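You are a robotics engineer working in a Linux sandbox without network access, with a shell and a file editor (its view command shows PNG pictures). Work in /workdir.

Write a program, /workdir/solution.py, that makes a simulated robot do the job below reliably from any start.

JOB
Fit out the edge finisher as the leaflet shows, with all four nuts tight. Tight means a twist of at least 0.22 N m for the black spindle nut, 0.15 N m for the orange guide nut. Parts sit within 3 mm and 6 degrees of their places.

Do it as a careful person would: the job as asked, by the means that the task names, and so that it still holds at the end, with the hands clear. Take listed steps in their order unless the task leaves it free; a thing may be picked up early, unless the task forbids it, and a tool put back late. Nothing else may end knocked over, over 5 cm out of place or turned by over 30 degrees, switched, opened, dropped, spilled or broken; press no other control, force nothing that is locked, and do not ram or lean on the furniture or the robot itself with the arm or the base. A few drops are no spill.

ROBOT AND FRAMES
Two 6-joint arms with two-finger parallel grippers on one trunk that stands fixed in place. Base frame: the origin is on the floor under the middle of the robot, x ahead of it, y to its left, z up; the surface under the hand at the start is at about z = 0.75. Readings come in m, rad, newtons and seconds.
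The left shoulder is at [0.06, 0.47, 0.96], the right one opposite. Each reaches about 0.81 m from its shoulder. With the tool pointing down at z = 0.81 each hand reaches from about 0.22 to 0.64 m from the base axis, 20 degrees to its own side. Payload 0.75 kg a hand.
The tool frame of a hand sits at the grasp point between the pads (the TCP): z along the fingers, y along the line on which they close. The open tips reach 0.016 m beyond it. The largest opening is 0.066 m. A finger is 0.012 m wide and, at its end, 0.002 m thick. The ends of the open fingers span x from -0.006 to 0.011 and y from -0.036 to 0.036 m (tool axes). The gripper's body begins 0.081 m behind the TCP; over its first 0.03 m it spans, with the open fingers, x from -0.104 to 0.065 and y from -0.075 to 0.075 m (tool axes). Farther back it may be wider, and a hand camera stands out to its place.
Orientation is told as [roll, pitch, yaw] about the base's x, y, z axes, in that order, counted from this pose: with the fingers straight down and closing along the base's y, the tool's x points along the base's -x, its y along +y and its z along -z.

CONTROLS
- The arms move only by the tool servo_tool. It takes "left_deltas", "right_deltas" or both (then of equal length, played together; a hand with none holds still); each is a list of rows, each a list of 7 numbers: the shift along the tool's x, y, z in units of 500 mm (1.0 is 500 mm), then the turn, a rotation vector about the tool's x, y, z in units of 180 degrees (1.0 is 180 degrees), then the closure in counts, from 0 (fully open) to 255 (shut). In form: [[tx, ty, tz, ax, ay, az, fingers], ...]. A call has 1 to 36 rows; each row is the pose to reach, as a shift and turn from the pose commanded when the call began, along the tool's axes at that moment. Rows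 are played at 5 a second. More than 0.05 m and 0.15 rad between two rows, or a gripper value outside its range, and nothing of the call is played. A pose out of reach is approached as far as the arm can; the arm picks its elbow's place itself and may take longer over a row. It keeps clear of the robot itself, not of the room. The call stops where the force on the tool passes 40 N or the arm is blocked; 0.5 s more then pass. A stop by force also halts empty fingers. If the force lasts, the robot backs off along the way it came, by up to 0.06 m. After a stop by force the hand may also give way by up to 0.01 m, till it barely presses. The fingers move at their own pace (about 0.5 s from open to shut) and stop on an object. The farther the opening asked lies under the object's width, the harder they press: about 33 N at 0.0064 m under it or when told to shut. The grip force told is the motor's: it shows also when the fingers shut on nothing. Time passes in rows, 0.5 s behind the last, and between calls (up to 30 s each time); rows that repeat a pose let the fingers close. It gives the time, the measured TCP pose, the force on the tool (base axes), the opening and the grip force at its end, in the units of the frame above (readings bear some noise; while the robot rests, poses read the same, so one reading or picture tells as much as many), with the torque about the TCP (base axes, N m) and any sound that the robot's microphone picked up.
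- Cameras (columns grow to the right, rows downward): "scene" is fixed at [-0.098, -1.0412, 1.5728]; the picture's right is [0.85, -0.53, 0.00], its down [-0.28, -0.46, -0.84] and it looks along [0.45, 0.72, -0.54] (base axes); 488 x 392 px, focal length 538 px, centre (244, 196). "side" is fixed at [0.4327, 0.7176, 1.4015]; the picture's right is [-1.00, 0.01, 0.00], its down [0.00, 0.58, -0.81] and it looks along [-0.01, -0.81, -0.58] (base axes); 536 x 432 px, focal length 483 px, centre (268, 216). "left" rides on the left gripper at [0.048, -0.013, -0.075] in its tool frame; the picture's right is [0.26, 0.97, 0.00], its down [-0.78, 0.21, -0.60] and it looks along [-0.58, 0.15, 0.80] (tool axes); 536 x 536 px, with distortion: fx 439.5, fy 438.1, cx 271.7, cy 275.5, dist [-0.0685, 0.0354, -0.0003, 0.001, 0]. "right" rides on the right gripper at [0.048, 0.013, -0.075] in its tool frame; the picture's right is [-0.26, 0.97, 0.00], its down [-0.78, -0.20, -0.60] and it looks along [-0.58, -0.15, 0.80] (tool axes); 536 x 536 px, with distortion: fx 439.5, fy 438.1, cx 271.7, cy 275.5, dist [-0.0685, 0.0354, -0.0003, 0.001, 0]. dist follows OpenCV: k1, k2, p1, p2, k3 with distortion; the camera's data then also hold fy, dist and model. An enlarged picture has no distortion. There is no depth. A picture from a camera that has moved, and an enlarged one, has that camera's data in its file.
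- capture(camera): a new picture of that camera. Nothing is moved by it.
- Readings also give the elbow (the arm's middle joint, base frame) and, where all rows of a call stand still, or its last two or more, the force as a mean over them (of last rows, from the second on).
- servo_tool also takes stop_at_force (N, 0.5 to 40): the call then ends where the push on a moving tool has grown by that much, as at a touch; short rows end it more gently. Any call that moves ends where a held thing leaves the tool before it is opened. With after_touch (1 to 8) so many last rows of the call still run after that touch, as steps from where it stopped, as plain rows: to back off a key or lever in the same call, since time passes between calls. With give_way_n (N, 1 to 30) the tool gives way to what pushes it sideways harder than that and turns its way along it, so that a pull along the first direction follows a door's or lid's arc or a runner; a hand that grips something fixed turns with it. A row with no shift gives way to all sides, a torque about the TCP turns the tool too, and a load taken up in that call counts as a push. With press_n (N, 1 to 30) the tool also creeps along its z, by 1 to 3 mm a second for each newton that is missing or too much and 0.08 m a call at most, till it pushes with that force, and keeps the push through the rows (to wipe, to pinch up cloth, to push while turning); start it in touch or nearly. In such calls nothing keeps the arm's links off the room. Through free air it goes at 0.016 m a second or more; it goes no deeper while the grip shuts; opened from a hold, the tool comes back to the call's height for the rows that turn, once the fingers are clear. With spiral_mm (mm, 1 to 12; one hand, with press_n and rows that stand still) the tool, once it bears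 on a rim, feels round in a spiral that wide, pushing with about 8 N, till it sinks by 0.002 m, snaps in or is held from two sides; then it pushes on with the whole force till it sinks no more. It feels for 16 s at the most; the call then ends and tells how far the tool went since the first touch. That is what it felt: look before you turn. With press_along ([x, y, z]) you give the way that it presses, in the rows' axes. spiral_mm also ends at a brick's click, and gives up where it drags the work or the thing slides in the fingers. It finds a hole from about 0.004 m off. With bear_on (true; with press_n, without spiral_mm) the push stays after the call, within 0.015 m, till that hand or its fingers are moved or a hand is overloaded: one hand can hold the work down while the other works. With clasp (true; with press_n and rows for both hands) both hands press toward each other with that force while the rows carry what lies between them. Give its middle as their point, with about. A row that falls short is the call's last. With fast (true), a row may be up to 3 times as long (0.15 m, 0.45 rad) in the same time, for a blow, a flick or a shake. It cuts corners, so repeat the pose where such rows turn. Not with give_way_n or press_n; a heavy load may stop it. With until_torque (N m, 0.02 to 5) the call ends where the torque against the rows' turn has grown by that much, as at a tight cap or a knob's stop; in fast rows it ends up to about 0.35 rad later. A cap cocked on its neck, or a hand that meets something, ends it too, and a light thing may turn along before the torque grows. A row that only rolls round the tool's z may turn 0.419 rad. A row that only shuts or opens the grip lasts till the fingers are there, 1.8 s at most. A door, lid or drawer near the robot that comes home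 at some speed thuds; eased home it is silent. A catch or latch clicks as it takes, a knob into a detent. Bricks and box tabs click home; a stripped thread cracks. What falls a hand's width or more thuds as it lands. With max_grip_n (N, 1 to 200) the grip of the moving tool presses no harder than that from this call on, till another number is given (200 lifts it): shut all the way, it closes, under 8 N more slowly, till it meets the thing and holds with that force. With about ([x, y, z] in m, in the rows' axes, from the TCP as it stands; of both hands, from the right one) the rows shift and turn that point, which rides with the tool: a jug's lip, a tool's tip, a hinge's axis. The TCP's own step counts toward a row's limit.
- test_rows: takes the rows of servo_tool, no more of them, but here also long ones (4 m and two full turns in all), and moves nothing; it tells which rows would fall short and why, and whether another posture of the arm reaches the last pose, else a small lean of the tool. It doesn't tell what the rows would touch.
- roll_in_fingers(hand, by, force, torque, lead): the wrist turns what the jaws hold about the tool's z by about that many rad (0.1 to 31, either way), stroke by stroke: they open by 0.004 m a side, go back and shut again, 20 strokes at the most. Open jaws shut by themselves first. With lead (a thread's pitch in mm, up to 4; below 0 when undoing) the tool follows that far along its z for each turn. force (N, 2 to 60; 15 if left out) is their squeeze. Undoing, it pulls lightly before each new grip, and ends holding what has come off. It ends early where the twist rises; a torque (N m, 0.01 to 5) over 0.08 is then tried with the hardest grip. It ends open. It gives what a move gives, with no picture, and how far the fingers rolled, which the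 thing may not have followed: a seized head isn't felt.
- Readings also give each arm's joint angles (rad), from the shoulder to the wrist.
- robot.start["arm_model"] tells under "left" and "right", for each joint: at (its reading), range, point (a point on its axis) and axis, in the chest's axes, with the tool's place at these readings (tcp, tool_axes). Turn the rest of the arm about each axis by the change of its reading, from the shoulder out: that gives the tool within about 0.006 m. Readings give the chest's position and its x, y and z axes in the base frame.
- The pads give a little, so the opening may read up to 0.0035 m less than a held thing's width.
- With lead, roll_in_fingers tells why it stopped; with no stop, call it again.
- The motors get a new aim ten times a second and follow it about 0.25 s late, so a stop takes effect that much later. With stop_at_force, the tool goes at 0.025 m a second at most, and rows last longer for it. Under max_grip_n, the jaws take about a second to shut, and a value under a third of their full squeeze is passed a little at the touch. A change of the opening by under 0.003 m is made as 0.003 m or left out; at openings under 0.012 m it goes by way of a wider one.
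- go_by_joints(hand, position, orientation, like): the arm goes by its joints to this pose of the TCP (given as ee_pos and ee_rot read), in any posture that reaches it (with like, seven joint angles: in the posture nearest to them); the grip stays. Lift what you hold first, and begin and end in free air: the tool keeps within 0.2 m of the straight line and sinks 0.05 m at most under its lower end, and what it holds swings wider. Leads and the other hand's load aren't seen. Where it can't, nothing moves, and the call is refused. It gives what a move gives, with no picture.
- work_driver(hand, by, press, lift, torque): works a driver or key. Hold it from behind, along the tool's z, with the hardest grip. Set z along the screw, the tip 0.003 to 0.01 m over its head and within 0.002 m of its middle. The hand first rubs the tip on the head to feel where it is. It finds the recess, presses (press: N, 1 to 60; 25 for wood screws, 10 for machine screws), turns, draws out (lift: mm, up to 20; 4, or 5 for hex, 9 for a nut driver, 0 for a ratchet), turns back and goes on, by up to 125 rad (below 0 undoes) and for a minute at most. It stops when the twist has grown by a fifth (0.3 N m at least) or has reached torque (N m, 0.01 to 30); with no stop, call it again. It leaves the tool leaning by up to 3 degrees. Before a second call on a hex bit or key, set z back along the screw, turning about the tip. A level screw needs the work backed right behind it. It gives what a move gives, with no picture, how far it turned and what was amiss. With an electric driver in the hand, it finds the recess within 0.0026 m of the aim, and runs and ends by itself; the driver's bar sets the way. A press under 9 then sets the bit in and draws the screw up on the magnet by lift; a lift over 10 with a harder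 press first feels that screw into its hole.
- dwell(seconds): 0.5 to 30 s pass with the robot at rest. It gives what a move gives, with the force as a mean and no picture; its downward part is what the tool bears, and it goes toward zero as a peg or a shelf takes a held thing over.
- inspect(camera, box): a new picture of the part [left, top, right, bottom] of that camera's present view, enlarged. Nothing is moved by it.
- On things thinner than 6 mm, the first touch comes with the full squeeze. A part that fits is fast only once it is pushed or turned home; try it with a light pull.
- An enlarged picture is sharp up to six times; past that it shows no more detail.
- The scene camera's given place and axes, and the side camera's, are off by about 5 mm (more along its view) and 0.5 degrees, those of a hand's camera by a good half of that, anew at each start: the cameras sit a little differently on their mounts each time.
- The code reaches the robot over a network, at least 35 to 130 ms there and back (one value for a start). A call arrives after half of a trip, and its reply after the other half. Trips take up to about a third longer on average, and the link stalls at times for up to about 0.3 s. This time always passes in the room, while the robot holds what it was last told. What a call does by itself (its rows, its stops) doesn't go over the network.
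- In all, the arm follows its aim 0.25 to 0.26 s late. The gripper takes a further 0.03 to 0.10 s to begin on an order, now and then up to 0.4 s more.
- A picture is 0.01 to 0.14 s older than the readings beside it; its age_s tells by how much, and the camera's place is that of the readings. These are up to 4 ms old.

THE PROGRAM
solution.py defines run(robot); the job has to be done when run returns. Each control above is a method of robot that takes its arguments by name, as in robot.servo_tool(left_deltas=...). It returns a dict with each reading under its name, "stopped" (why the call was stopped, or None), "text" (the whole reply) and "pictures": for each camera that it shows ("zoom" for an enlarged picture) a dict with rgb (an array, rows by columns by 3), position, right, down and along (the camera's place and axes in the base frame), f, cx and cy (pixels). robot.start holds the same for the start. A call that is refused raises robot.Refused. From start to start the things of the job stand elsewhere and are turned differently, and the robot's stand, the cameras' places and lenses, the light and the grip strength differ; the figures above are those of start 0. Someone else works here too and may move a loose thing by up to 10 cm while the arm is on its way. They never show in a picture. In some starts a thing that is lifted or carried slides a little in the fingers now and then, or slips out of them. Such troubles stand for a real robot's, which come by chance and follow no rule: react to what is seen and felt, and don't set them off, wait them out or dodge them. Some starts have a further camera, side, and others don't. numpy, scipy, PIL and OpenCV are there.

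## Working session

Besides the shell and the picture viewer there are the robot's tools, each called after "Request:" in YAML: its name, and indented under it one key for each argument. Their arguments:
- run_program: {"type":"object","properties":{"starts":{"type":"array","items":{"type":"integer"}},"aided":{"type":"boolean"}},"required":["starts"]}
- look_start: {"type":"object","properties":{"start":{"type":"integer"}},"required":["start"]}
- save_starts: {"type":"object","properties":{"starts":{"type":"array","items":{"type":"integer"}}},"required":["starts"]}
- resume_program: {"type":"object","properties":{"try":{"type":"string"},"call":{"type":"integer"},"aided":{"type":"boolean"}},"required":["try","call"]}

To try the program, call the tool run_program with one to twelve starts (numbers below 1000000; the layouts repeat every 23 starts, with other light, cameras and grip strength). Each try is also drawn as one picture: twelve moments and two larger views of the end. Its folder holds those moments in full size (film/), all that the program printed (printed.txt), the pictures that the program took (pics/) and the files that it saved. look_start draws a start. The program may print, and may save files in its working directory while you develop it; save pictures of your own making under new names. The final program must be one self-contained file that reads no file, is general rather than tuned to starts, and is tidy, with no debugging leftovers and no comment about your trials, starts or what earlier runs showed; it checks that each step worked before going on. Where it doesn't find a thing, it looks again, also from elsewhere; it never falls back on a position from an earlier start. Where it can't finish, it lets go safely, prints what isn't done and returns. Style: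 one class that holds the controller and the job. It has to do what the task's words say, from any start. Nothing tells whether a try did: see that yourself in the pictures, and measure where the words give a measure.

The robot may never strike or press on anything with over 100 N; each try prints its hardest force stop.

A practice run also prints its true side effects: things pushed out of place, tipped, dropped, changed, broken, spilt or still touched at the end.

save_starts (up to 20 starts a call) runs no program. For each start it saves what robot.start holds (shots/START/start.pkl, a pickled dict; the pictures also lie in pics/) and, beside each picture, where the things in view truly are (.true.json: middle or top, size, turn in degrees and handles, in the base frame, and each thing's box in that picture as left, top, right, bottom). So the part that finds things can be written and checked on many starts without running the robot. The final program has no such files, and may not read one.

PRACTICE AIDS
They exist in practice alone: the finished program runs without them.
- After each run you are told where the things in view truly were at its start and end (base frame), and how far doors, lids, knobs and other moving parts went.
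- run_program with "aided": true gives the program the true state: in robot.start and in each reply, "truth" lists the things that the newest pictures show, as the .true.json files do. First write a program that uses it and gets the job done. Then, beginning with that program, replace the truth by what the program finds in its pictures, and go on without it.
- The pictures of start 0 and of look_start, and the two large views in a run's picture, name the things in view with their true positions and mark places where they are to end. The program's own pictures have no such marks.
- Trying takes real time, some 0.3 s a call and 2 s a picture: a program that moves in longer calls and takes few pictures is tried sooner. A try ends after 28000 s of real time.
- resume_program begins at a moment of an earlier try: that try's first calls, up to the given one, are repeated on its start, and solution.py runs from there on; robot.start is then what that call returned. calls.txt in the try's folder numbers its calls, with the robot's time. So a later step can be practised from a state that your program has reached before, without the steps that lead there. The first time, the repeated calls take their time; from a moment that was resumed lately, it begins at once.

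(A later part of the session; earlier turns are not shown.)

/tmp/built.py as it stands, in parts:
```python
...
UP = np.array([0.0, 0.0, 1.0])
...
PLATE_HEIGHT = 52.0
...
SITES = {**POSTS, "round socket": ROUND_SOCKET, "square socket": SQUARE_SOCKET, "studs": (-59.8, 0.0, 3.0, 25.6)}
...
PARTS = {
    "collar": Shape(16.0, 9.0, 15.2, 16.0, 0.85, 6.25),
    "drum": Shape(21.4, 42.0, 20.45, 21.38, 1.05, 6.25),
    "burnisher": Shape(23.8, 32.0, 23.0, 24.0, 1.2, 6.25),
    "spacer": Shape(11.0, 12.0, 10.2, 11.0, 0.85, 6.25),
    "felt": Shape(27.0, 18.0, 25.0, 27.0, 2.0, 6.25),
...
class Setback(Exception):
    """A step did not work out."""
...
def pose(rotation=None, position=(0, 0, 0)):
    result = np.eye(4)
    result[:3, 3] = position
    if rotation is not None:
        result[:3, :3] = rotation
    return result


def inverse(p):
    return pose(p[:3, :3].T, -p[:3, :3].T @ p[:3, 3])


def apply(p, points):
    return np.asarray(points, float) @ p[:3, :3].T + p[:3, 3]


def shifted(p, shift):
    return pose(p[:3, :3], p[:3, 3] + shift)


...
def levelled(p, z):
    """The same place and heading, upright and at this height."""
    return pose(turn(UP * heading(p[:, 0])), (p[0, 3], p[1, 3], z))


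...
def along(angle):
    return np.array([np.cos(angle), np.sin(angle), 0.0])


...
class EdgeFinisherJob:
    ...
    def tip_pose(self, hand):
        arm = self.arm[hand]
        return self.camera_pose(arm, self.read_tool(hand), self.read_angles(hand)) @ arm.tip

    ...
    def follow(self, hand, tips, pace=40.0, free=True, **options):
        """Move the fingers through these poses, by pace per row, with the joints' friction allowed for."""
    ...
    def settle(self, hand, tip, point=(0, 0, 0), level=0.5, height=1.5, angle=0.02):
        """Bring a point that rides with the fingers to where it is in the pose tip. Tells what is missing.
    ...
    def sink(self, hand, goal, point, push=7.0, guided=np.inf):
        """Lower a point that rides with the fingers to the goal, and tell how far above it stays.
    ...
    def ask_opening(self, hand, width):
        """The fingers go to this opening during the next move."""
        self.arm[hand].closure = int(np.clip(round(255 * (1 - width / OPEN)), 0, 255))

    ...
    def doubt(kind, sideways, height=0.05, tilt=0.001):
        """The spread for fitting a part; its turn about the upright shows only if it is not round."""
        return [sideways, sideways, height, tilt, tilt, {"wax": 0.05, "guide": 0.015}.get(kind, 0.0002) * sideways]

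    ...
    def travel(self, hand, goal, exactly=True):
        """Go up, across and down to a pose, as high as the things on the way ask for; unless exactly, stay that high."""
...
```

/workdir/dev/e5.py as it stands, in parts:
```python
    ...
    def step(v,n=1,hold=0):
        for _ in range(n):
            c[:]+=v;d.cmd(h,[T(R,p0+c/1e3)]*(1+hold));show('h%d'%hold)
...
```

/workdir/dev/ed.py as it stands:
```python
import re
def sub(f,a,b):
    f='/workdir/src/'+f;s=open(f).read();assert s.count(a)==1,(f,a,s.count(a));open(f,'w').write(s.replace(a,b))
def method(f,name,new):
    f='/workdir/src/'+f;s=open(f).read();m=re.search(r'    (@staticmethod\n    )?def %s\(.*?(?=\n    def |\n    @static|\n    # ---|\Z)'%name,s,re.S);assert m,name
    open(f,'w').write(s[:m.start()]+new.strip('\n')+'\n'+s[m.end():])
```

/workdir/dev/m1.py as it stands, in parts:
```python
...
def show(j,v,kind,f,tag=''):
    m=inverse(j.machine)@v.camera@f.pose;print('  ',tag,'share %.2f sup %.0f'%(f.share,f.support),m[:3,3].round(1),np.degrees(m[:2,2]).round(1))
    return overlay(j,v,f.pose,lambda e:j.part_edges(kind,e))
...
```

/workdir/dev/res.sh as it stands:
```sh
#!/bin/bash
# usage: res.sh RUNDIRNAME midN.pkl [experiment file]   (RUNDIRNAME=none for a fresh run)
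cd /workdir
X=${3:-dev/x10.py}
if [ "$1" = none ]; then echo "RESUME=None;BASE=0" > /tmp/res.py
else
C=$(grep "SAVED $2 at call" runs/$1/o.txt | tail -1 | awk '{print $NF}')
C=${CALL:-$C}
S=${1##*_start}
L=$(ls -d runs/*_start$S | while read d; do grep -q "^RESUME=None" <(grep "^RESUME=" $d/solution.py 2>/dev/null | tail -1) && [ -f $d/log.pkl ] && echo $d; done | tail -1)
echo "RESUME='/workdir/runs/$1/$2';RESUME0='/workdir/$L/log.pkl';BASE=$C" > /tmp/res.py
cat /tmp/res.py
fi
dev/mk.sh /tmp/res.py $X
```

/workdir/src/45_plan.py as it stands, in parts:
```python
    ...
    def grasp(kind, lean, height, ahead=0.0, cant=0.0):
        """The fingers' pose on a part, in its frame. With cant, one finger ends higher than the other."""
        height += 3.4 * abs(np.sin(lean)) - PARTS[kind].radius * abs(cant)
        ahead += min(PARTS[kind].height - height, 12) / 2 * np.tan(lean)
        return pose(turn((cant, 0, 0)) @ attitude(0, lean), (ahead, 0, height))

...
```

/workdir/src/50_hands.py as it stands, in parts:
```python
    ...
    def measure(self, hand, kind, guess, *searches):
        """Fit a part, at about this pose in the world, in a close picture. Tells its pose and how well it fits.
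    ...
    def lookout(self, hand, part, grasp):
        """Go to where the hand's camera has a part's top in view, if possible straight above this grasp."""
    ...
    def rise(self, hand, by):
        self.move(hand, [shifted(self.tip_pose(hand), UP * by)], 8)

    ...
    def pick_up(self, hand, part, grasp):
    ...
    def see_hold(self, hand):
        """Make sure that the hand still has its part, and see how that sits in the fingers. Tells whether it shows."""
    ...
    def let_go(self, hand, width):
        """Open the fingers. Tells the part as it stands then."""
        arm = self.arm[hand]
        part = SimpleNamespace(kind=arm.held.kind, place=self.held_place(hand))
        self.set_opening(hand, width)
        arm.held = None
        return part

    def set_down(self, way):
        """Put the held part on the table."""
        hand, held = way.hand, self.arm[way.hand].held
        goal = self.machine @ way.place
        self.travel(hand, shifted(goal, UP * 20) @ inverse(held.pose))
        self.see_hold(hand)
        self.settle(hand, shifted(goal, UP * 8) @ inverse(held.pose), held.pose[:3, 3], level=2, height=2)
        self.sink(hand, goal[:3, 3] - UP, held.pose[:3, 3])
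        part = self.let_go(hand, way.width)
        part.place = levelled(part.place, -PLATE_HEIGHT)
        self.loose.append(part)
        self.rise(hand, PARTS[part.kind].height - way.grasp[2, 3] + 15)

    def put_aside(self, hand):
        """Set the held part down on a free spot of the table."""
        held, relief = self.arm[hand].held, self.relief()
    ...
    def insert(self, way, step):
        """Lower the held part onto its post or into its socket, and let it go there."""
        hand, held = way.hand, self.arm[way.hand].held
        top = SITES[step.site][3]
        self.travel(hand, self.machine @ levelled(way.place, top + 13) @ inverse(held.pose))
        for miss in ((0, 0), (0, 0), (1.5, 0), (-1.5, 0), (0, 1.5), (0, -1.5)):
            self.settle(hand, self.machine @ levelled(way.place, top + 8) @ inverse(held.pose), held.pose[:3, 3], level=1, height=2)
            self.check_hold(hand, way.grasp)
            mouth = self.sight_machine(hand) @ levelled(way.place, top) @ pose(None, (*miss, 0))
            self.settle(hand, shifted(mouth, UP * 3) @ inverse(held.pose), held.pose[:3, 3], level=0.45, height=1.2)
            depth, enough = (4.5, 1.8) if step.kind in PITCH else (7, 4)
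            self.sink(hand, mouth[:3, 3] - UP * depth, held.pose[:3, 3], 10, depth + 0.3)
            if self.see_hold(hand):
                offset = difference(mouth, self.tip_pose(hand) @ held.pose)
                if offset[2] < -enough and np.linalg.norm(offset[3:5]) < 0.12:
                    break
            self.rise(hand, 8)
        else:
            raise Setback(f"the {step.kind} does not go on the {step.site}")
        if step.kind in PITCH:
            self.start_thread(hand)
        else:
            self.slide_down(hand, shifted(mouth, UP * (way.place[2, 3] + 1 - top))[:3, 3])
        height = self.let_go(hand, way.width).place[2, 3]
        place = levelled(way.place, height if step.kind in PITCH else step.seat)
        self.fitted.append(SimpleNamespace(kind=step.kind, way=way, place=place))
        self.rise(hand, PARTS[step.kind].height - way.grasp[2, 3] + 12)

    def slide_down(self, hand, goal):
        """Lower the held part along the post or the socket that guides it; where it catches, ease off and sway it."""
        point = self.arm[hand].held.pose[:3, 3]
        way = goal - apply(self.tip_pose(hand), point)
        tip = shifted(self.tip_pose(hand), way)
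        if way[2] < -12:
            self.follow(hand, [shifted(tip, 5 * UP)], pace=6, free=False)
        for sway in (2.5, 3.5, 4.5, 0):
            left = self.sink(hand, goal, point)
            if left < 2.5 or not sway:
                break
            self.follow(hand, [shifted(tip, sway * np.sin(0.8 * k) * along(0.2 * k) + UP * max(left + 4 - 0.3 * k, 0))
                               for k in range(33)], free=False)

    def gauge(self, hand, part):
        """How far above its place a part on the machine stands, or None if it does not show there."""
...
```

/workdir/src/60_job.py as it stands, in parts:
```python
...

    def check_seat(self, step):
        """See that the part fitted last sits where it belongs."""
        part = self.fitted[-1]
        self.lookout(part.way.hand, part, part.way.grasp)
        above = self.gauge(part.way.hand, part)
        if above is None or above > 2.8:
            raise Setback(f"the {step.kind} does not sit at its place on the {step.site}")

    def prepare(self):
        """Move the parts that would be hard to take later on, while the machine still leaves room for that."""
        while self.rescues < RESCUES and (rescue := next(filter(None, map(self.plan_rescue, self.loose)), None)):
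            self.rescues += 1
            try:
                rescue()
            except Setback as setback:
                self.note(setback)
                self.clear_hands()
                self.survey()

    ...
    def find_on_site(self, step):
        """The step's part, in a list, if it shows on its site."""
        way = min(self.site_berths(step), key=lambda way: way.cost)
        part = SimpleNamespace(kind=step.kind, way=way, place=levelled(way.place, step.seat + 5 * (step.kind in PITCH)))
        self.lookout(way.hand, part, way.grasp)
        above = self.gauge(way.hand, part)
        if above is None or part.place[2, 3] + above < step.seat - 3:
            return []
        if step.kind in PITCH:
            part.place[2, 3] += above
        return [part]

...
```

View /workdir/runs/049_start13/film.png

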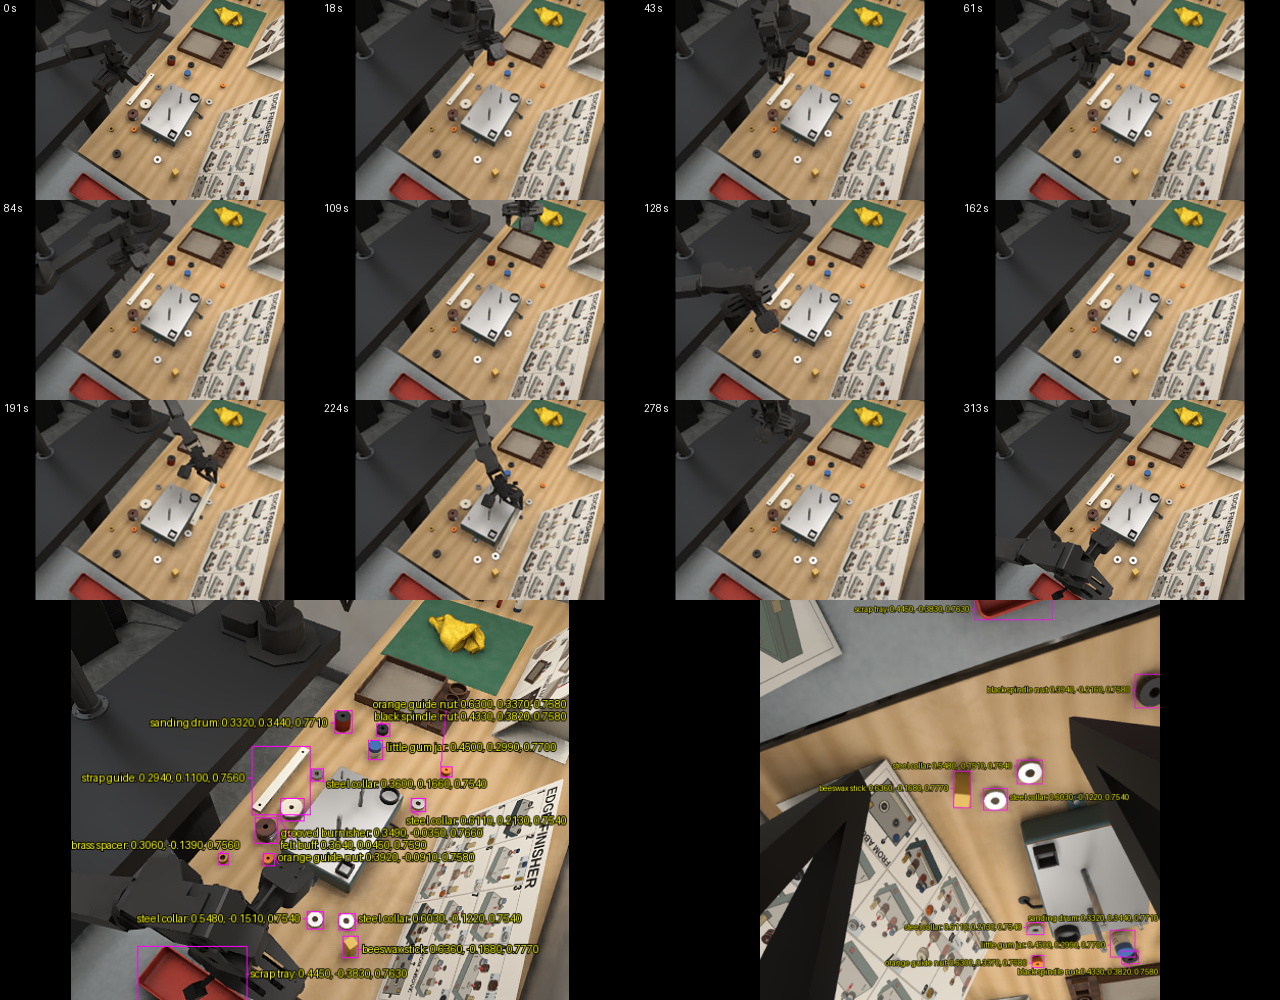

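```bash
cd /workdir && for d in runs/04[4-7]_*; do grep -H -E "Setback" $d/o.txt | grep -v -E "no room to take|no drum is" | sed 's/runs.//; s/.o.txt:Setback//'; done | cut -c1-150; grep -H "!!" runs/04[6-7]_*/o.txt | sed 's/runs.//; s/.o.txt//' | cut -c1-110 | head -50
```

```text
044_start0: the collar is no longer where it was.
044_start1: the right arm did not get where it was sent (out of reach).
044_start1: the right arm did not get where it was sent (out of reach).
044_start1: the right arm did not get where it was sent (out of reach).
044_start1: the right arm did not get where it was sent (out of reach).
044_start1: the right arm did not get where it was sent (out of reach).
044_start1: the right arm did not get where it was sent (out of reach).
044_start10: the jar is no longer where it was.
044_start10: the felt does not sit at its place on the long spindle.
044_start10: the felt does not sit at its place on the long spindle.
044_start10: the felt does not sit at its place on the long spindle.
044_start10: the felt does not sit at its place on the long spindle.
044_start10: the felt does not sit at its place on the long spindle.
044_start10: the felt does not sit at its place on the long spindle.
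044_start11: the felt does not sit at its place on the long spindle.
044_start2: the felt does not sit at its place on the long spindle.
044_start2: the felt does not sit at its place on the long spindle.
044_start2: the felt does not sit at its place on the long spindle.
044_start2: the right arm did not get where it was sent (stopped in row 4 (right hand): the held thing left the tool; the commanded pose is now the me
044_start5: the felt does not sit at its place on the long spindle.
044_start5: the orange nut does not show on its thread.
044_start5: the left arm did not get where it was sent (out of reach).
044_start5: there is no room to set the orange nut down.
044_start5: there is no room to set the orange nut down.
044_start5: there is no room to set the orange nut down.
044_start5: there is no room to set the orange nut down.
044_start6: it does not show how the felt sits in the fingers.
044_start6: it does not show how the felt sits in the fingers.
044_start6: the fingers do not get down round the felt.
044_start6: the right arm did not get where it was sent (out of reach).
044_start6: the fingers do not get down round the felt.
044_start6: the right arm did not get where it was sent (out of reach).
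044_start7: the felt does not sit at its place on the long spindle.
044_start7: the felt does not sit at its place on the long spindle.
044_start7: the felt does not sit at its place on the long spindle.
046_start10: the collar is no longer where it was.
046_start10: the left arm did not get where it was sent (stopped in row 5 (left hand): the held thing left the tool; the commanded pose is now the mea
046_start5: the collar is no longer where it was.
047_start12: the right arm did not get where it was sent (stopped in row 7 (right hand): the held thing left the tool; the commanded pose is now the m
047_start13: the left arm did not get where it was sent (stopped in row 5 (left hand): the held thing left the tool; the commanded pose is now the mea
047_start14: the right arm did not get where it was sent (right hand out of reach, approached as far as the arm can).
047_start14: the collar is no longer where it was.
047_start17: the burnisher is no longer where it was.
047_start17: the wax does not sit at its place on the square socket.
047_start17: the wax does not sit at its place on the square socket.
047_start18: the collar is no longer where it was.
047_start20: the jar is no longer where it was.
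046_start10:#615    !! stopped in row 5 (left hand): the held thing left the tool; the commanded pose is now t
046_start5:#1102    !! force left [-16.7, 17.6, 14.4]
046_start5:#1105    !! force left [-19.2, 19.7, 12.0]
046_start5:#1106    !! force left [-22.1, 21.5, 15.5]
046_start5:#1107    !! force left [-21.9, 21.1, 19.3]
046_start5:#1110    !! force left [-20.2, 19.5, 12.5]
046_start5:#1112    !! force left [-19.0, 19.1, 20.8]
047_start12:#443    !! stopped in row 7 (right hand): the held thing left the tool; the commanded pose is now 
047_start13:#219    !! stopped in row 5 (left hand): the held thing left the tool; the commanded pose is now t
047_start14:#392    !! short row 3 (row 3: the arm would meet the robot's body; short by 0.007 m and 0.0 rad)
047_start14:#1092    !! force left [-16.2, 19.1, 16.4]
047_start14:#1093    !! force left [-18.7, 23.5, 20.1]
```

```bash
cd /workdir && for f in 044_start2 046_start10 047_start12 047_start13; do echo "== $f"; grep -B3 -A6 "!! stopped in row" runs/$f/o.txt | cut -c1-210 | grep -v "^Setback"; done; echo; grep -B12 -A10 "the wax does not sit" runs/047_start17/o.txt | cut -c1-170 | head -48
```

```text
== 044_start2
#1221 PLAN guide studs right lean 0.00 z 3.5 from [-134.    4.] yaw 1.40 w 36 c 1.0 to [-60.   0.   0.] yaw 1.57 c 1.7 
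#1225    locate d [1.2 0.3 0.1] [-0.1  0.1  0. ] share 0.88 at [-134.3    4.8  -51.9] tilt [-0.   0.1] w 36.1 ([0.361, -0.036, 0.756], -100.0, 0)
#1233    check_hold d [-0.5 -0.5  0.8] [-0.2  0.1 -0. ] share 0.88 at [-133.     4.2  -26.1] tilt [-0.3 -0. ] w 23.0 ([0.362, -0.036, 0.781], -100.0, 0)
#1234    !! stopped in row 4 (right hand): the held thing left the tool; the commanded pose is now the measured one None
#1248    follow off move [ 5.  -9.3 -3.2] q2 0.47
#1250    follow off move [-0.4 -0.8  6.1] q2 0.48
#1266 STOCK missing [] weakest [('orange nut', 2.49), ('orange nut', 2.6), ('guide', 2.72)]
#1266 PLAN guide studs right lean 0.00 z 3.5 from [-163.    9.] yaw 1.48 w 42 c 0.1 to [-60.   0.   0.] yaw 1.57 c 1.7 
#1270    locate d [ 1.  -0.2 -0.1] [-0.  -0.1  0.1] share 0.88 at [-163.1   10.1  -52.1] tilt [-0.1 -0.1] w 42.0 ([0.332, -0.031, 0.756], -95.0, 180)
== 046_start10
SAVED mid8.pkl at call 601
#601 PLAN collar short spindle left lean 0.40 z 3.8 from [-154.  323.] yaw -1.92 w 50 c 2.9 to [12. 50. 51.] yaw -0.87 c 2.2 
#607    locate d [ 1.  -1.1 -0.1] [-0.  0.  0.] share 0.82 at [-155.3  322.2  -52.1] tilt [-0. -0.] w 50.0 ([0.342, 0.283, 0.754], -97.0, 0)
#615    !! stopped in row 5 (left hand): the held thing left the tool; the commanded pose is now the measured one None
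#622    gauge d [ 2.  -0.2 -3.6] [-0.2  0.2  0. ] share 0.13 at [13.3 48.3 47.4] tilt [0.3 0. ] w 7.9 ([0.507, 0.011, 0.806], -62.0, 0)
#639    follow off move [ 4.5 -9.8 -3.1] q2 0.48
#642    follow off move [-2.2 -0.1 13.2] q2 0.48
#666 STOCK missing [] weakest [('black nut', 2.51), ('orange nut', 2.52), ('orange nut', 2.64)]
#666 PLAN collar short spindle right lean 0.40 z 3.8 from [ 118. -171.] yaw 1.05 w 50 c 2.2 to [12. 50. 51.] yaw 0.87 c 3.0 
== 047_start12
#428 PLAN spacer long spindle right lean 0.20 z 4.2 from [-231. -296.] yaw -1.40 w 40 c 2.0 to [ 12. -50.  41.] yaw 0.70 c 0.7 
#433    locate d [-0.7  0.8  0.2] [-0.  -0.1  0. ] share 0.84 at [-230.  -294.8  -51.8] tilt [0.  0.1] w 39.9 
#441    see_hold d [-0.9  0.6  0.7] [-0.2 -0.1  0. ] share 0.85 at [-229.1 -291.9  -25.9] tilt [ 0.  -0.1] w 20.7 
#443    !! stopped in row 7 (right hand): the held thing left the tool; the commanded pose is now the measured one None
#450    gauge d [-0.7  0.7 -0.9] [ 0. -0.  0.] share 0.09 at [ 11.2 -49.9  40.1] tilt [ 0. -0.] w 8.0 
#468    follow off move [  8.1 -12.5  -0.7] q2 0.49
#495 STOCK missing [] weakest [('orange nut', 2.45), ('felt', 2.45), ('black nut', 2.52)]
#495 PLAN spacer long spindle right lean 0.20 z 4.2 from [-184. -257.] yaw 1.92 w 40 c 1.3 to [ 12. -50.  41.] yaw 0.70 c 0.7 
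#499    locate d [ 0.9 -1.   0.2] [-0.  -0.1 -0. ] share 0.76 at [-183.3 -255.4  -51.8] tilt [ 0.  -0.1] w 39.9 
== 047_start13
#205 PLAN collar short spindle left lean 0.10 z 2.8 from [-136.  105.] yaw -0.87 w 47 c 0.1 to [12. 50.  0.] yaw -0.70 c 0.2 
#211    locate d [0.3 0.4 0.4] [ 0.  -0.1  0. ] share 0.73 at [-135.2  105.2  -51.6] tilt [-0.1  0.1] w 47.5 
#218    see_hold d [0.3 0.7 1.2] [-0.   0.5  0. ] share 0.85 at [-134.   105.6  -26.5] tilt [ 0.4 -0.5] w 30.8 
#219    !! stopped in row 5 (left hand): the held thing left the tool; the commanded pose is now the measured one None
#226    gauge d [-2.2 -0.8  4. ] [ 0.1 -0.1 -0. ] share 0.07 at [ 9.9 50.8  4. ] tilt [-0.2  0. ] w 7.9 
#270 STOCK missing [] weakest [('burnisher', 2.03), ('collar', 2.27), ('felt', 2.46)]
#270 PLAN collar short spindle left lean 0.10 z 2.8 from [-135.  105.] yaw -0.17 w 50 c 0.4 to [12. 50.  0.] yaw -0.70 c 0.2 
#275    locate d [0.3 0.5 0.4] [ 0.  -0.1  0. ] share 0.78 at [-134.4  105.6  -51.6] tilt [-0.1  0. ] w 49.9 
#283    see_hold d [-0.3 -0.3  1.2] [-0.1  0.3 -0. ] share 0.85 at [-134.6  104.9  -27.1] tilt [0.4 0.2] w 30.6 

#261    gauge d [ 0.1  0.6 -0.7] [ 0.  -0.5  0. ] share 0.58 at [ 58.6 103.5  -0.7] tilt [-0.5  0.3] w 51.2 
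SAVED mid1.pkl at call 261
#261 PLAN wax square socket right lean 0.50 z 30.6 from [ -87. -312.] yaw 2.19 w 38 c 4.1 to [  60. -106.    0.] yaw 1.57 c 4.4 
#267    locate d [-0.6  0.4  0. ] [ 0.1 -0.   0.3] share 0.70 at [ -86.7 -312.8  -52. ] tilt [0.1 0. ] w 37.9 
#275    see_hold d [ 0.6 -0.7 -0.2] [ 0.5 -0.1  0.9] share 0.74 at [ -85.8 -312.2  -27. ] tilt [0.2 0.3] w 18.8 
#281    see_hold d [-0.2  0.  -0.3] [-0.2 -0.6 -0.3] share 0.75 at [  59.4 -106.9   24.5] tilt [-0.3 -0.5] w 18.8 
#283    sight [-0.17 -0.35 -0.36] [-0.01  0.01  0.05]
#293    sink left -0.4 in 4 F [2.0, 1.0, 1.0] [  59.2 -106.7    8.2]
#295    see_hold d [-2.1  0.4  0.4] [-0.   0.7 -1.5] share 0.72 at [  58.9 -108.8    8.6] tilt [-0.2  0.3] w 18.8 
#297    sink left -0.4 in 2 F [-9.0, -8.0, 1.0] [  58.7 -108.6    0.3]
#297    let go at [  58.7 -108.6    0.3] tilt [-0.1  0.5] F [-9.0, -8.0, 1.0]
#302    gauge d [-2.8  1.3  0.6] [ 0.2  0.7 -0.9] share 0.80 at [  58.8 -108.8    0.6] tilt [0.3 0.7] w 37.8 
Setback: the wax does not sit at its place on the square socket.
#308    gauge d [-2.5  1.3  0.5] [ 0.3  0.8 -1. ] share 0.79 at [  58.8 -108.5    0.5] tilt [0.3 0.8] w 37.8 
#309    follow off move [2.2 1.7 7. ] q2 0.61
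#348    follow off move [ 2.2  8.1 -2.3] q2 0.49
#353 STOCK missing [] weakest [('burnisher', 2.25), ('felt', 2.29), ('black nut', 2.37)]
#357    gauge d [-3.1  1.2  1. ] [ 0.2  0.7 -1.2] share 0.78 at [  58.9 -109.1    1. ] tilt [0.2 0.7] w 65.8 
Setback: the wax does not sit at its place on the square socket.
#363    gauge d [-2.2 -1.1  1.2] [ 0.1 -0.1 -0.8] share 0.72 at [  57.9 -107.1    1.2] tilt [-0.1 -0.1] w 65.9 
#402    follow off move [ 2.9  8.6 -3.4] q2 0.46
#407 STOCK missing [] weakest [('burnisher', 2.27), ('felt', 2.3), ('black nut', 2.38)]
#412    gauge d [-1.9 -1.   1. ] [ 0.3 -0.1 -0.9] share 0.68 at [  58.2 -107.     1. ] tilt [-0.2 -0.3] w 65.9 
SAVED mid2.pkl at call 412
#412 PLAN collar short spindle left lean -0.15 z 3.0 from [-194.  214.] yaw -0.35 w 50 c 0.3 to [12. 50.  0.] yaw -0.70 c 0.3 
#417    locate d [ 1.2 -1.2  0.2] [ 0.  -0.1 -0. ] share 0.68 at [-193.3  212.1  -51.8] tilt [-0.1  0. ] w 50.0 
#423    see_hold d [-0.2 -0.2  0.4] [-0.2 -0.1 -0. ] share 0.77 at [-192.1  211.3  -26.7] tilt [0.1 0.2] w 30.1 
#429    see_hold d [-0.2  0.2 -3.1] [0.3 0.1 0. ] share 0.68 at [11.5 50.6 79.6] tilt [-0.1 -0.3] w 30.1 
#431    sight [-0.13 -0.06 -0.67] [-0.02 -0.01  0.03]
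```

```bash
cd /workdir && for f in 046_start5 047_start14; do echo "== $f"; awk '/PLAN guide/{p=1} p{print} /SAVED mid13/{exit}' runs/$f/o.txt | tail -22 | cut -c1-190; done; for d in runs/046_* runs/047_start{12,14,17,20,22} runs/044_start{0,2,3,7,9,11}; do echo -n "$d: "; awk '/PLAN guide/{p=1} p&&/sink left/{printf "%s/%s ", $4,$6} /SAVED mid13/{exit}' $d/o.txt; echo; done
```

```text
== 046_start5
#1069 PLAN guide studs left lean 0.10 z 3.8 from [-146.  -15.] yaw -1.88 w 42 c 0.4 to [-60.   0.   0.] yaw -1.57 c 0.3 
#1073    locate d [ 0.9 -0.1  0.1] [ 0.1 -0.1 -0.1] share 0.85 at [-146.5  -16.1  -51.9] tilt [-0.   0.1] w 42.0 ([0.349, 0.045, 0.756], 72.0, 0)
#1080    see_hold d [-1.5  0.3  2.8] [2.  0.2 0.1] share 0.87 at [-145.8  -15.2  -26. ] tilt [-2.1  0.2] w 23.0 ([0.349, 0.044, 0.78], 72.0, 0)
#1086    see_hold d [-0.3 -0.2 -0.2] [ 0.1  0.  -0.2] share 0.84 at [-59.8   0.9  34.6] tilt [-0.1 -0.2] w 23.0 ([0.436, 0.06, 0.841], 90.0, 2)
#1088    sight [0. 0. 0.] [0. 0. 0.]
#1095    sink left 0.4 in 4 F [-12.0, 10.0, 1.0] [-59.5   0.   19. ]
#1097    see_hold d [ 0.3 -0.  -0.2] [-0.  0.  0.] share 0.84 at [-59.6  -0.3  18.8] tilt [ 0.7 -0.9] w 23.0 ([0.436, 0.059, 0.825], 90.0, 3)
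#1102    !! force left [-16.7, 17.6, 14.4]
#1102    sink left 8.5 in 4 F [-17.0, 18.0, 14.0] [-59.4  -0.5   9.5]
#1105    !! force left [-19.2, 19.7, 12.0]
#1106    !! force left [-22.1, 21.5, 15.5]
#1107    !! force left [-21.9, 21.1, 19.3]
#1107    sink left 8.3 in 4 F [-22.0, 21.0, 19.0] [-59.2  -0.6   9.3]
#1110    !! force left [-20.2, 19.5, 12.5]
#1112    !! force left [-19.0, 19.1, 20.8]
#1112    sink left 8.2 in 4 F [-19.0, 19.0, 21.0] [-59.3  -0.8   9.2]
#1115    sink left 0.7 in 2 F [-2.0, -2.0, 9.0] [-59.7  -0.4   1.7]
#1115    let go at [-59.7  -0.4   1.7] tilt [ 1.1 -1.2] F [-2.0, -2.0, 9.0]
#1120    gauge d [0.7 0.3 1.3] [1.1 0.2 0.1] share 0.83 at [-59.5  -0.7   1.3] tilt [-1.1 -0.2] w 41.0 ([0.436, 0.059, 0.808], 90.0, 0)
SAVED mid13.pkl at call 1120
== 047_start14
#1055 PLAN guide studs left lean 0.10 z 3.8 from [-135.   28.] yaw -1.45 w 38 c 0.7 to [-60.   0.   0.] yaw -1.57 c 0.3 
#1059    locate d [1.4 0.1 0. ] [ 0.1 -0.  -0. ] share 0.84 at [-135.2   26.6  -52. ] tilt [-0.1  0. ] w 38.2 
#1066    see_hold d [-0.4  0.2  1.9] [0.3 0.3 0.3] share 0.87 at [-135.6   28.6  -26.4] tilt [ 0.1 -0.8] w 23.0 
#1072    see_hold d [-1.2 -0.  -0.8] [ 0.2 -0.3 -0.1] share 0.85 at [-60.4   0.9  33.8] tilt [-0.1  0.2] w 23.0 
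#1074    sight [0. 0. 0.] [0. 0. 0.]
#1081    sink left 0.4 in 6 F [2.0, -4.0, 2.0] [-59.6  -0.1  19. ]
#1083    see_hold d [-0.2 -0.1 -0.5] [ 0.2 -0.1  0.1] share 0.85 at [-59.7   0.1  18.5] tilt [-0.1  0. ] w 23.0 
#1088    sink left 7.3 in 4 F [-8.0, 12.0, 22.0] [-59.   -0.7   8.3]
#1092    !! force left [-16.2, 19.1, 16.4]
#1093    !! force left [-18.7, 23.5, 20.1]
#1093    sink left 3.5 in 4 F [-19.0, 24.0, 20.0] [-58.7  -0.4   4.5]
#1096    sink left 0.4 in 2 F [-8.0, 10.0, 6.0] [-59.6  -0.5   1.4]
#1096    let go at [-59.6  -0.5   1.4] tilt [ 0.2 -0.1] F [-8.0, 10.0, 6.0]
#1101    gauge d [0.5 0.4 1.1] [ 0.7 -0.1  0.1] share 0.87 at [-59.4  -0.5   1.1] tilt [-0.7  0.1] w 41.0 
SAVED mid13.pkl at call 1101
runs/046_start1: -0.1/4 7.7/3 0.6/2 
runs/046_start10: -1.9/4 -0.5/4 
runs/046_start4: -1.2/6 -0.1/2 
runs/046_start5: 0.4/4 8.5/4 8.3/4 8.2/4 0.7/2 
runs/046_start6: -1.0/4 0.2/4 
runs/047_start12: -2.9/5 0.7/3 
runs/047_start14: 0.4/6 7.3/4 3.5/4 0.4/2 
runs/047_start17: -0.9/5 0.3/2 
runs/047_start20: 0.8/7 12.6/3 2.8/5 0.5/1 
runs/047_start22: -1.5/4 0.5/2 
runs/044_start0: -0.7/4 -0.7/3 
runs/044_start2: -2.1/10 0.2/3 
runs/044_start3: -0.2/4 0.8/3 
runs/044_start7: 0.5/4 3.7/5 0.6/1 
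runs/044_start9: 0.8/4 0.8/3 
runs/044_start11: -0.6/4 0.2/2 
```

```bash
cd /workdir && for d in runs/044_* runs/046_* runs/047_*; do awk -v d=$d '/PLAN/{k=$3;n=0} /RESCUE/{k="rescue"} /sight/{n=0} /sink left/{n++; if($4>2.5) print d,k,"n="n,$0}' $d/o.txt; done | sed 's/runs.//' | cut -c1-130 | grep -v guide
```

```text
044_start0 collar n=2 #549    sink left 5.0 in 4 F [-13.0, -12.0, 11.0] [ 13.2 -49.3  77. ]
044_start1 rescue n=1 #109    sink left 5.7 in 5 F [-1.0, 2.0, 10.0] 
044_start10 drum n=1 #392    sink left 6.2 in 7 F [5.0, 6.0, 11.0] [13.1 50.7 73.5]
044_start2 rescue n=1 #108    sink left 3.9 in 7 F [-14.0, -7.0, 6.0] 
044_start2 collar n=2 #796    sink left 4.8 in 4 F [-16.0, 16.0, 7.0] [13.1 49.2 56.8]
044_start3 felt n=1 #392    sink left 4.4 in 8 F [7.0, -6.0, 10.0] [ 13.1 -50.8  91.4]
044_start5 rescue n=1 #105    sink left 5.5 in 4 F [-5.0, 9.0, 8.0] 
044_start5 orange n=1 #1092    sink left 8.4 in 10 F [0.0, 2.0, 17.0] [-59.5  94.   29.2]
044_start5 orange n=1 #1126    sink left 13.2 in 6 F [-10.0, 8.0, 25.0] [-59.4  93.9  33.9]
044_start5 orange n=1 #1164    sink left 15.2 in 9 F [-3.0, -0.0, 15.0] [-58.7  91.5  36.5]
044_start5 orange n=1 #1209    sink left 16.5 in 7 F [-1.0, 2.0, -2.0] [-58.8  95.7  38.3]
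044_start5 orange n=1 #1259    sink left 15.1 in 9 F [-4.0, -9.0, 3.0] [-58.5  93.5  36.4]
044_start5 orange n=1 #1308    sink left 16.6 in 9 F [7.0, -4.0, 1.0] [-59.1  92.3  38.1]
044_start7 rescue n=1 #106    sink left 6.0 in 6 F [-7.0, 11.0, 6.0] 
044_start7 drum n=1 #417    sink left 5.4 in 7 F [2.0, -1.0, 16.0] [11.4 49.7 72.4]
044_start7 felt n=1 #620    sink left 4.3 in 7 F [7.0, 9.0, 7.0] [ 12.6 -48.7  91.3]
044_start9 rescue n=1 #109    sink left 2.9 in 9 F [10.0, 4.0, 11.0] 
044_start9 rescue n=2 #158    sink left 5.0 in 5 F [-6.0, 7.0, 6.0] 
044_start9 felt n=1 #487    sink left 2.9 in 7 F [10.0, 8.0, 9.0] [ 12.  -49.6  89.9]
046_start1 rescue n=1 #129    sink left 5.8 in 4 F [-4.0, 11.0, 7.0] 
046_start5 rescue n=1 #125    sink left 5.6 in 5 F [-4.0, 6.0, 10.0] 
046_start5 drum n=1 #430    sink left 5.7 in 10 F [0.0, 0.0, 17.0] [12.9 49.5 72.5]
047_start13 wax n=1 #179    sink left 6.9 in 6 F [5.0, 1.0, 11.0] [  61.5 -102.1   16.4]
047_start14 rescue n=1 #125    sink left 4.2 in 6 F [1.0, 6.0, 25.0] 
047_start14 collar n=2 #671    sink left 4.6 in 3 F [-9.0, 9.0, 9.0] [11.9 48.9 56.6]
047_start16 drum n=1 #325    sink left 6.2 in 11 F [-1.0, 1.0, 11.0] [12.2 50.9 73.3]
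047_start18 drum n=1 #420    sink left 5.8 in 6 F [2.0, 0.0, 16.0] [11.9 50.4 72.7]
```

```bash
cd /workdir/dev && cat > e_tmp.py <<'EOF'
from ed import *
method('50_hands.py','set_down','''
    def set_down(self, way):
        """Put the held part on the table."""
        hand, held = way.hand, self.arm[way.hand].held
        goal = self.machine @ way.place
        self.travel(hand, shifted(goal, UP * 20) @ inverse(held.pose))
        self.see_hold(hand)
        foot = inverse(held.pose)[:3, 3] * (1, 1, 0)
        self.settle(hand, shifted(goal, UP * 8) @ inverse(held.pose), apply(held.pose, foot), level=2, height=2)
        self.sink(hand, apply(goal, foot) - UP, apply(held.pose, foot))
        part = self.let_go(hand, way.width)
        part.place = levelled(part.place, -PLATE_HEIGHT)
        self.loose.append(part)
        self.rise(hand, PARTS[part.kind].height - way.grasp[2, 3] + 15)
''')
method('50_hands.py','slide_down','''
    def slide_down(self, hand, goal):
        """Lower the held part along what guides it. Where it catches high up, ease off and sway it; the rest it can slide alone."""
        point = self.arm[hand].held.pose[:3, 3]
        way = goal - apply(self.tip_pose(hand), point)
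        tip = shifted(self.tip_pose(hand), way)
        if way[2] < -12:
            self.follow(hand, [shifted(tip, 9 * UP)], pace=6, free=False)
        for sway in (2.5, 3.5, 4.5, 0):
            left = self.sink(hand, goal, point, 5)
            if left < 12 or not sway:
                break
            self.follow(hand, [shifted(tip, sway * np.sin(0.8 * k) * along(0.2 * k) + UP * max(left + 4 - 0.3 * k, 0))
                               for k in range(33)], free=False)
''')
sub('50_hands.py','if offset[2] < -enough and np.linalg.norm(offset[3:5]) < 0.12:','if offset[2] < -enough and np.linalg.norm(offset[:2]) < 2.4 and np.linalg.norm(offset[3:5]) < 0.12:')
method('50_hands.py','gauge','''
    def gauge(self, hand, part, travel=0.0):
        """How far above its place, by about this much at most, a part on the machine stands; None if it does not show."""
        for lift in np.arange(0, travel + 1, 15):
            found, share = self.measure(hand, part.kind, self.machine @ shifted(part.place, UP * lift),
                                        (self.doubt(part.kind, 1, 3, 0.005), 3, 4), (self.doubt(part.kind, 2, 8, 0.01), 8, 10))
            offset = (inverse(self.machine) @ found - part.place)[:3, 3]
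            if share > 0.42 and np.linalg.norm(offset[:2]) < 3.5:
                return offset[2]
        return None
''')
method('60_job.py','check_seat','''
    def check_seat(self, step):
        """See that the part fitted last sits where it belongs; if it is stuck higher up, take it off and fit it again."""
        for _ in range(3):
            part = self.fitted[-1]
            self.lookout(part.way.hand, part, part.way.grasp)
            above = self.gauge(part.way.hand, part, SITES[step.site][3] - step.seat + 8)
            if above is None:
                break
            if above < 2.8:
                return
            self.fitted.pop()
            part.place = shifted(part.place, UP * above)
            self.ask_opening(part.way.hand, part.way.width)
            self.pick_up(part.way.hand, part, part.way.grasp)
            self.insert(part.way, step)
        raise Setback(f"the {step.kind} does not sit at its place on the {step.site}")
''')
sub('60_job.py','''        above = self.gauge(way.hand, part)
        if above is None or part''','''        above = self.gauge(way.hand, part, SITES[step.site][3] - step.seat + 8)
        if above is None or part''')
EOF
python3 e_tmp.py; cd ..; dev/res.sh none x
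```

```text
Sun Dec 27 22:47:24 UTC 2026
```

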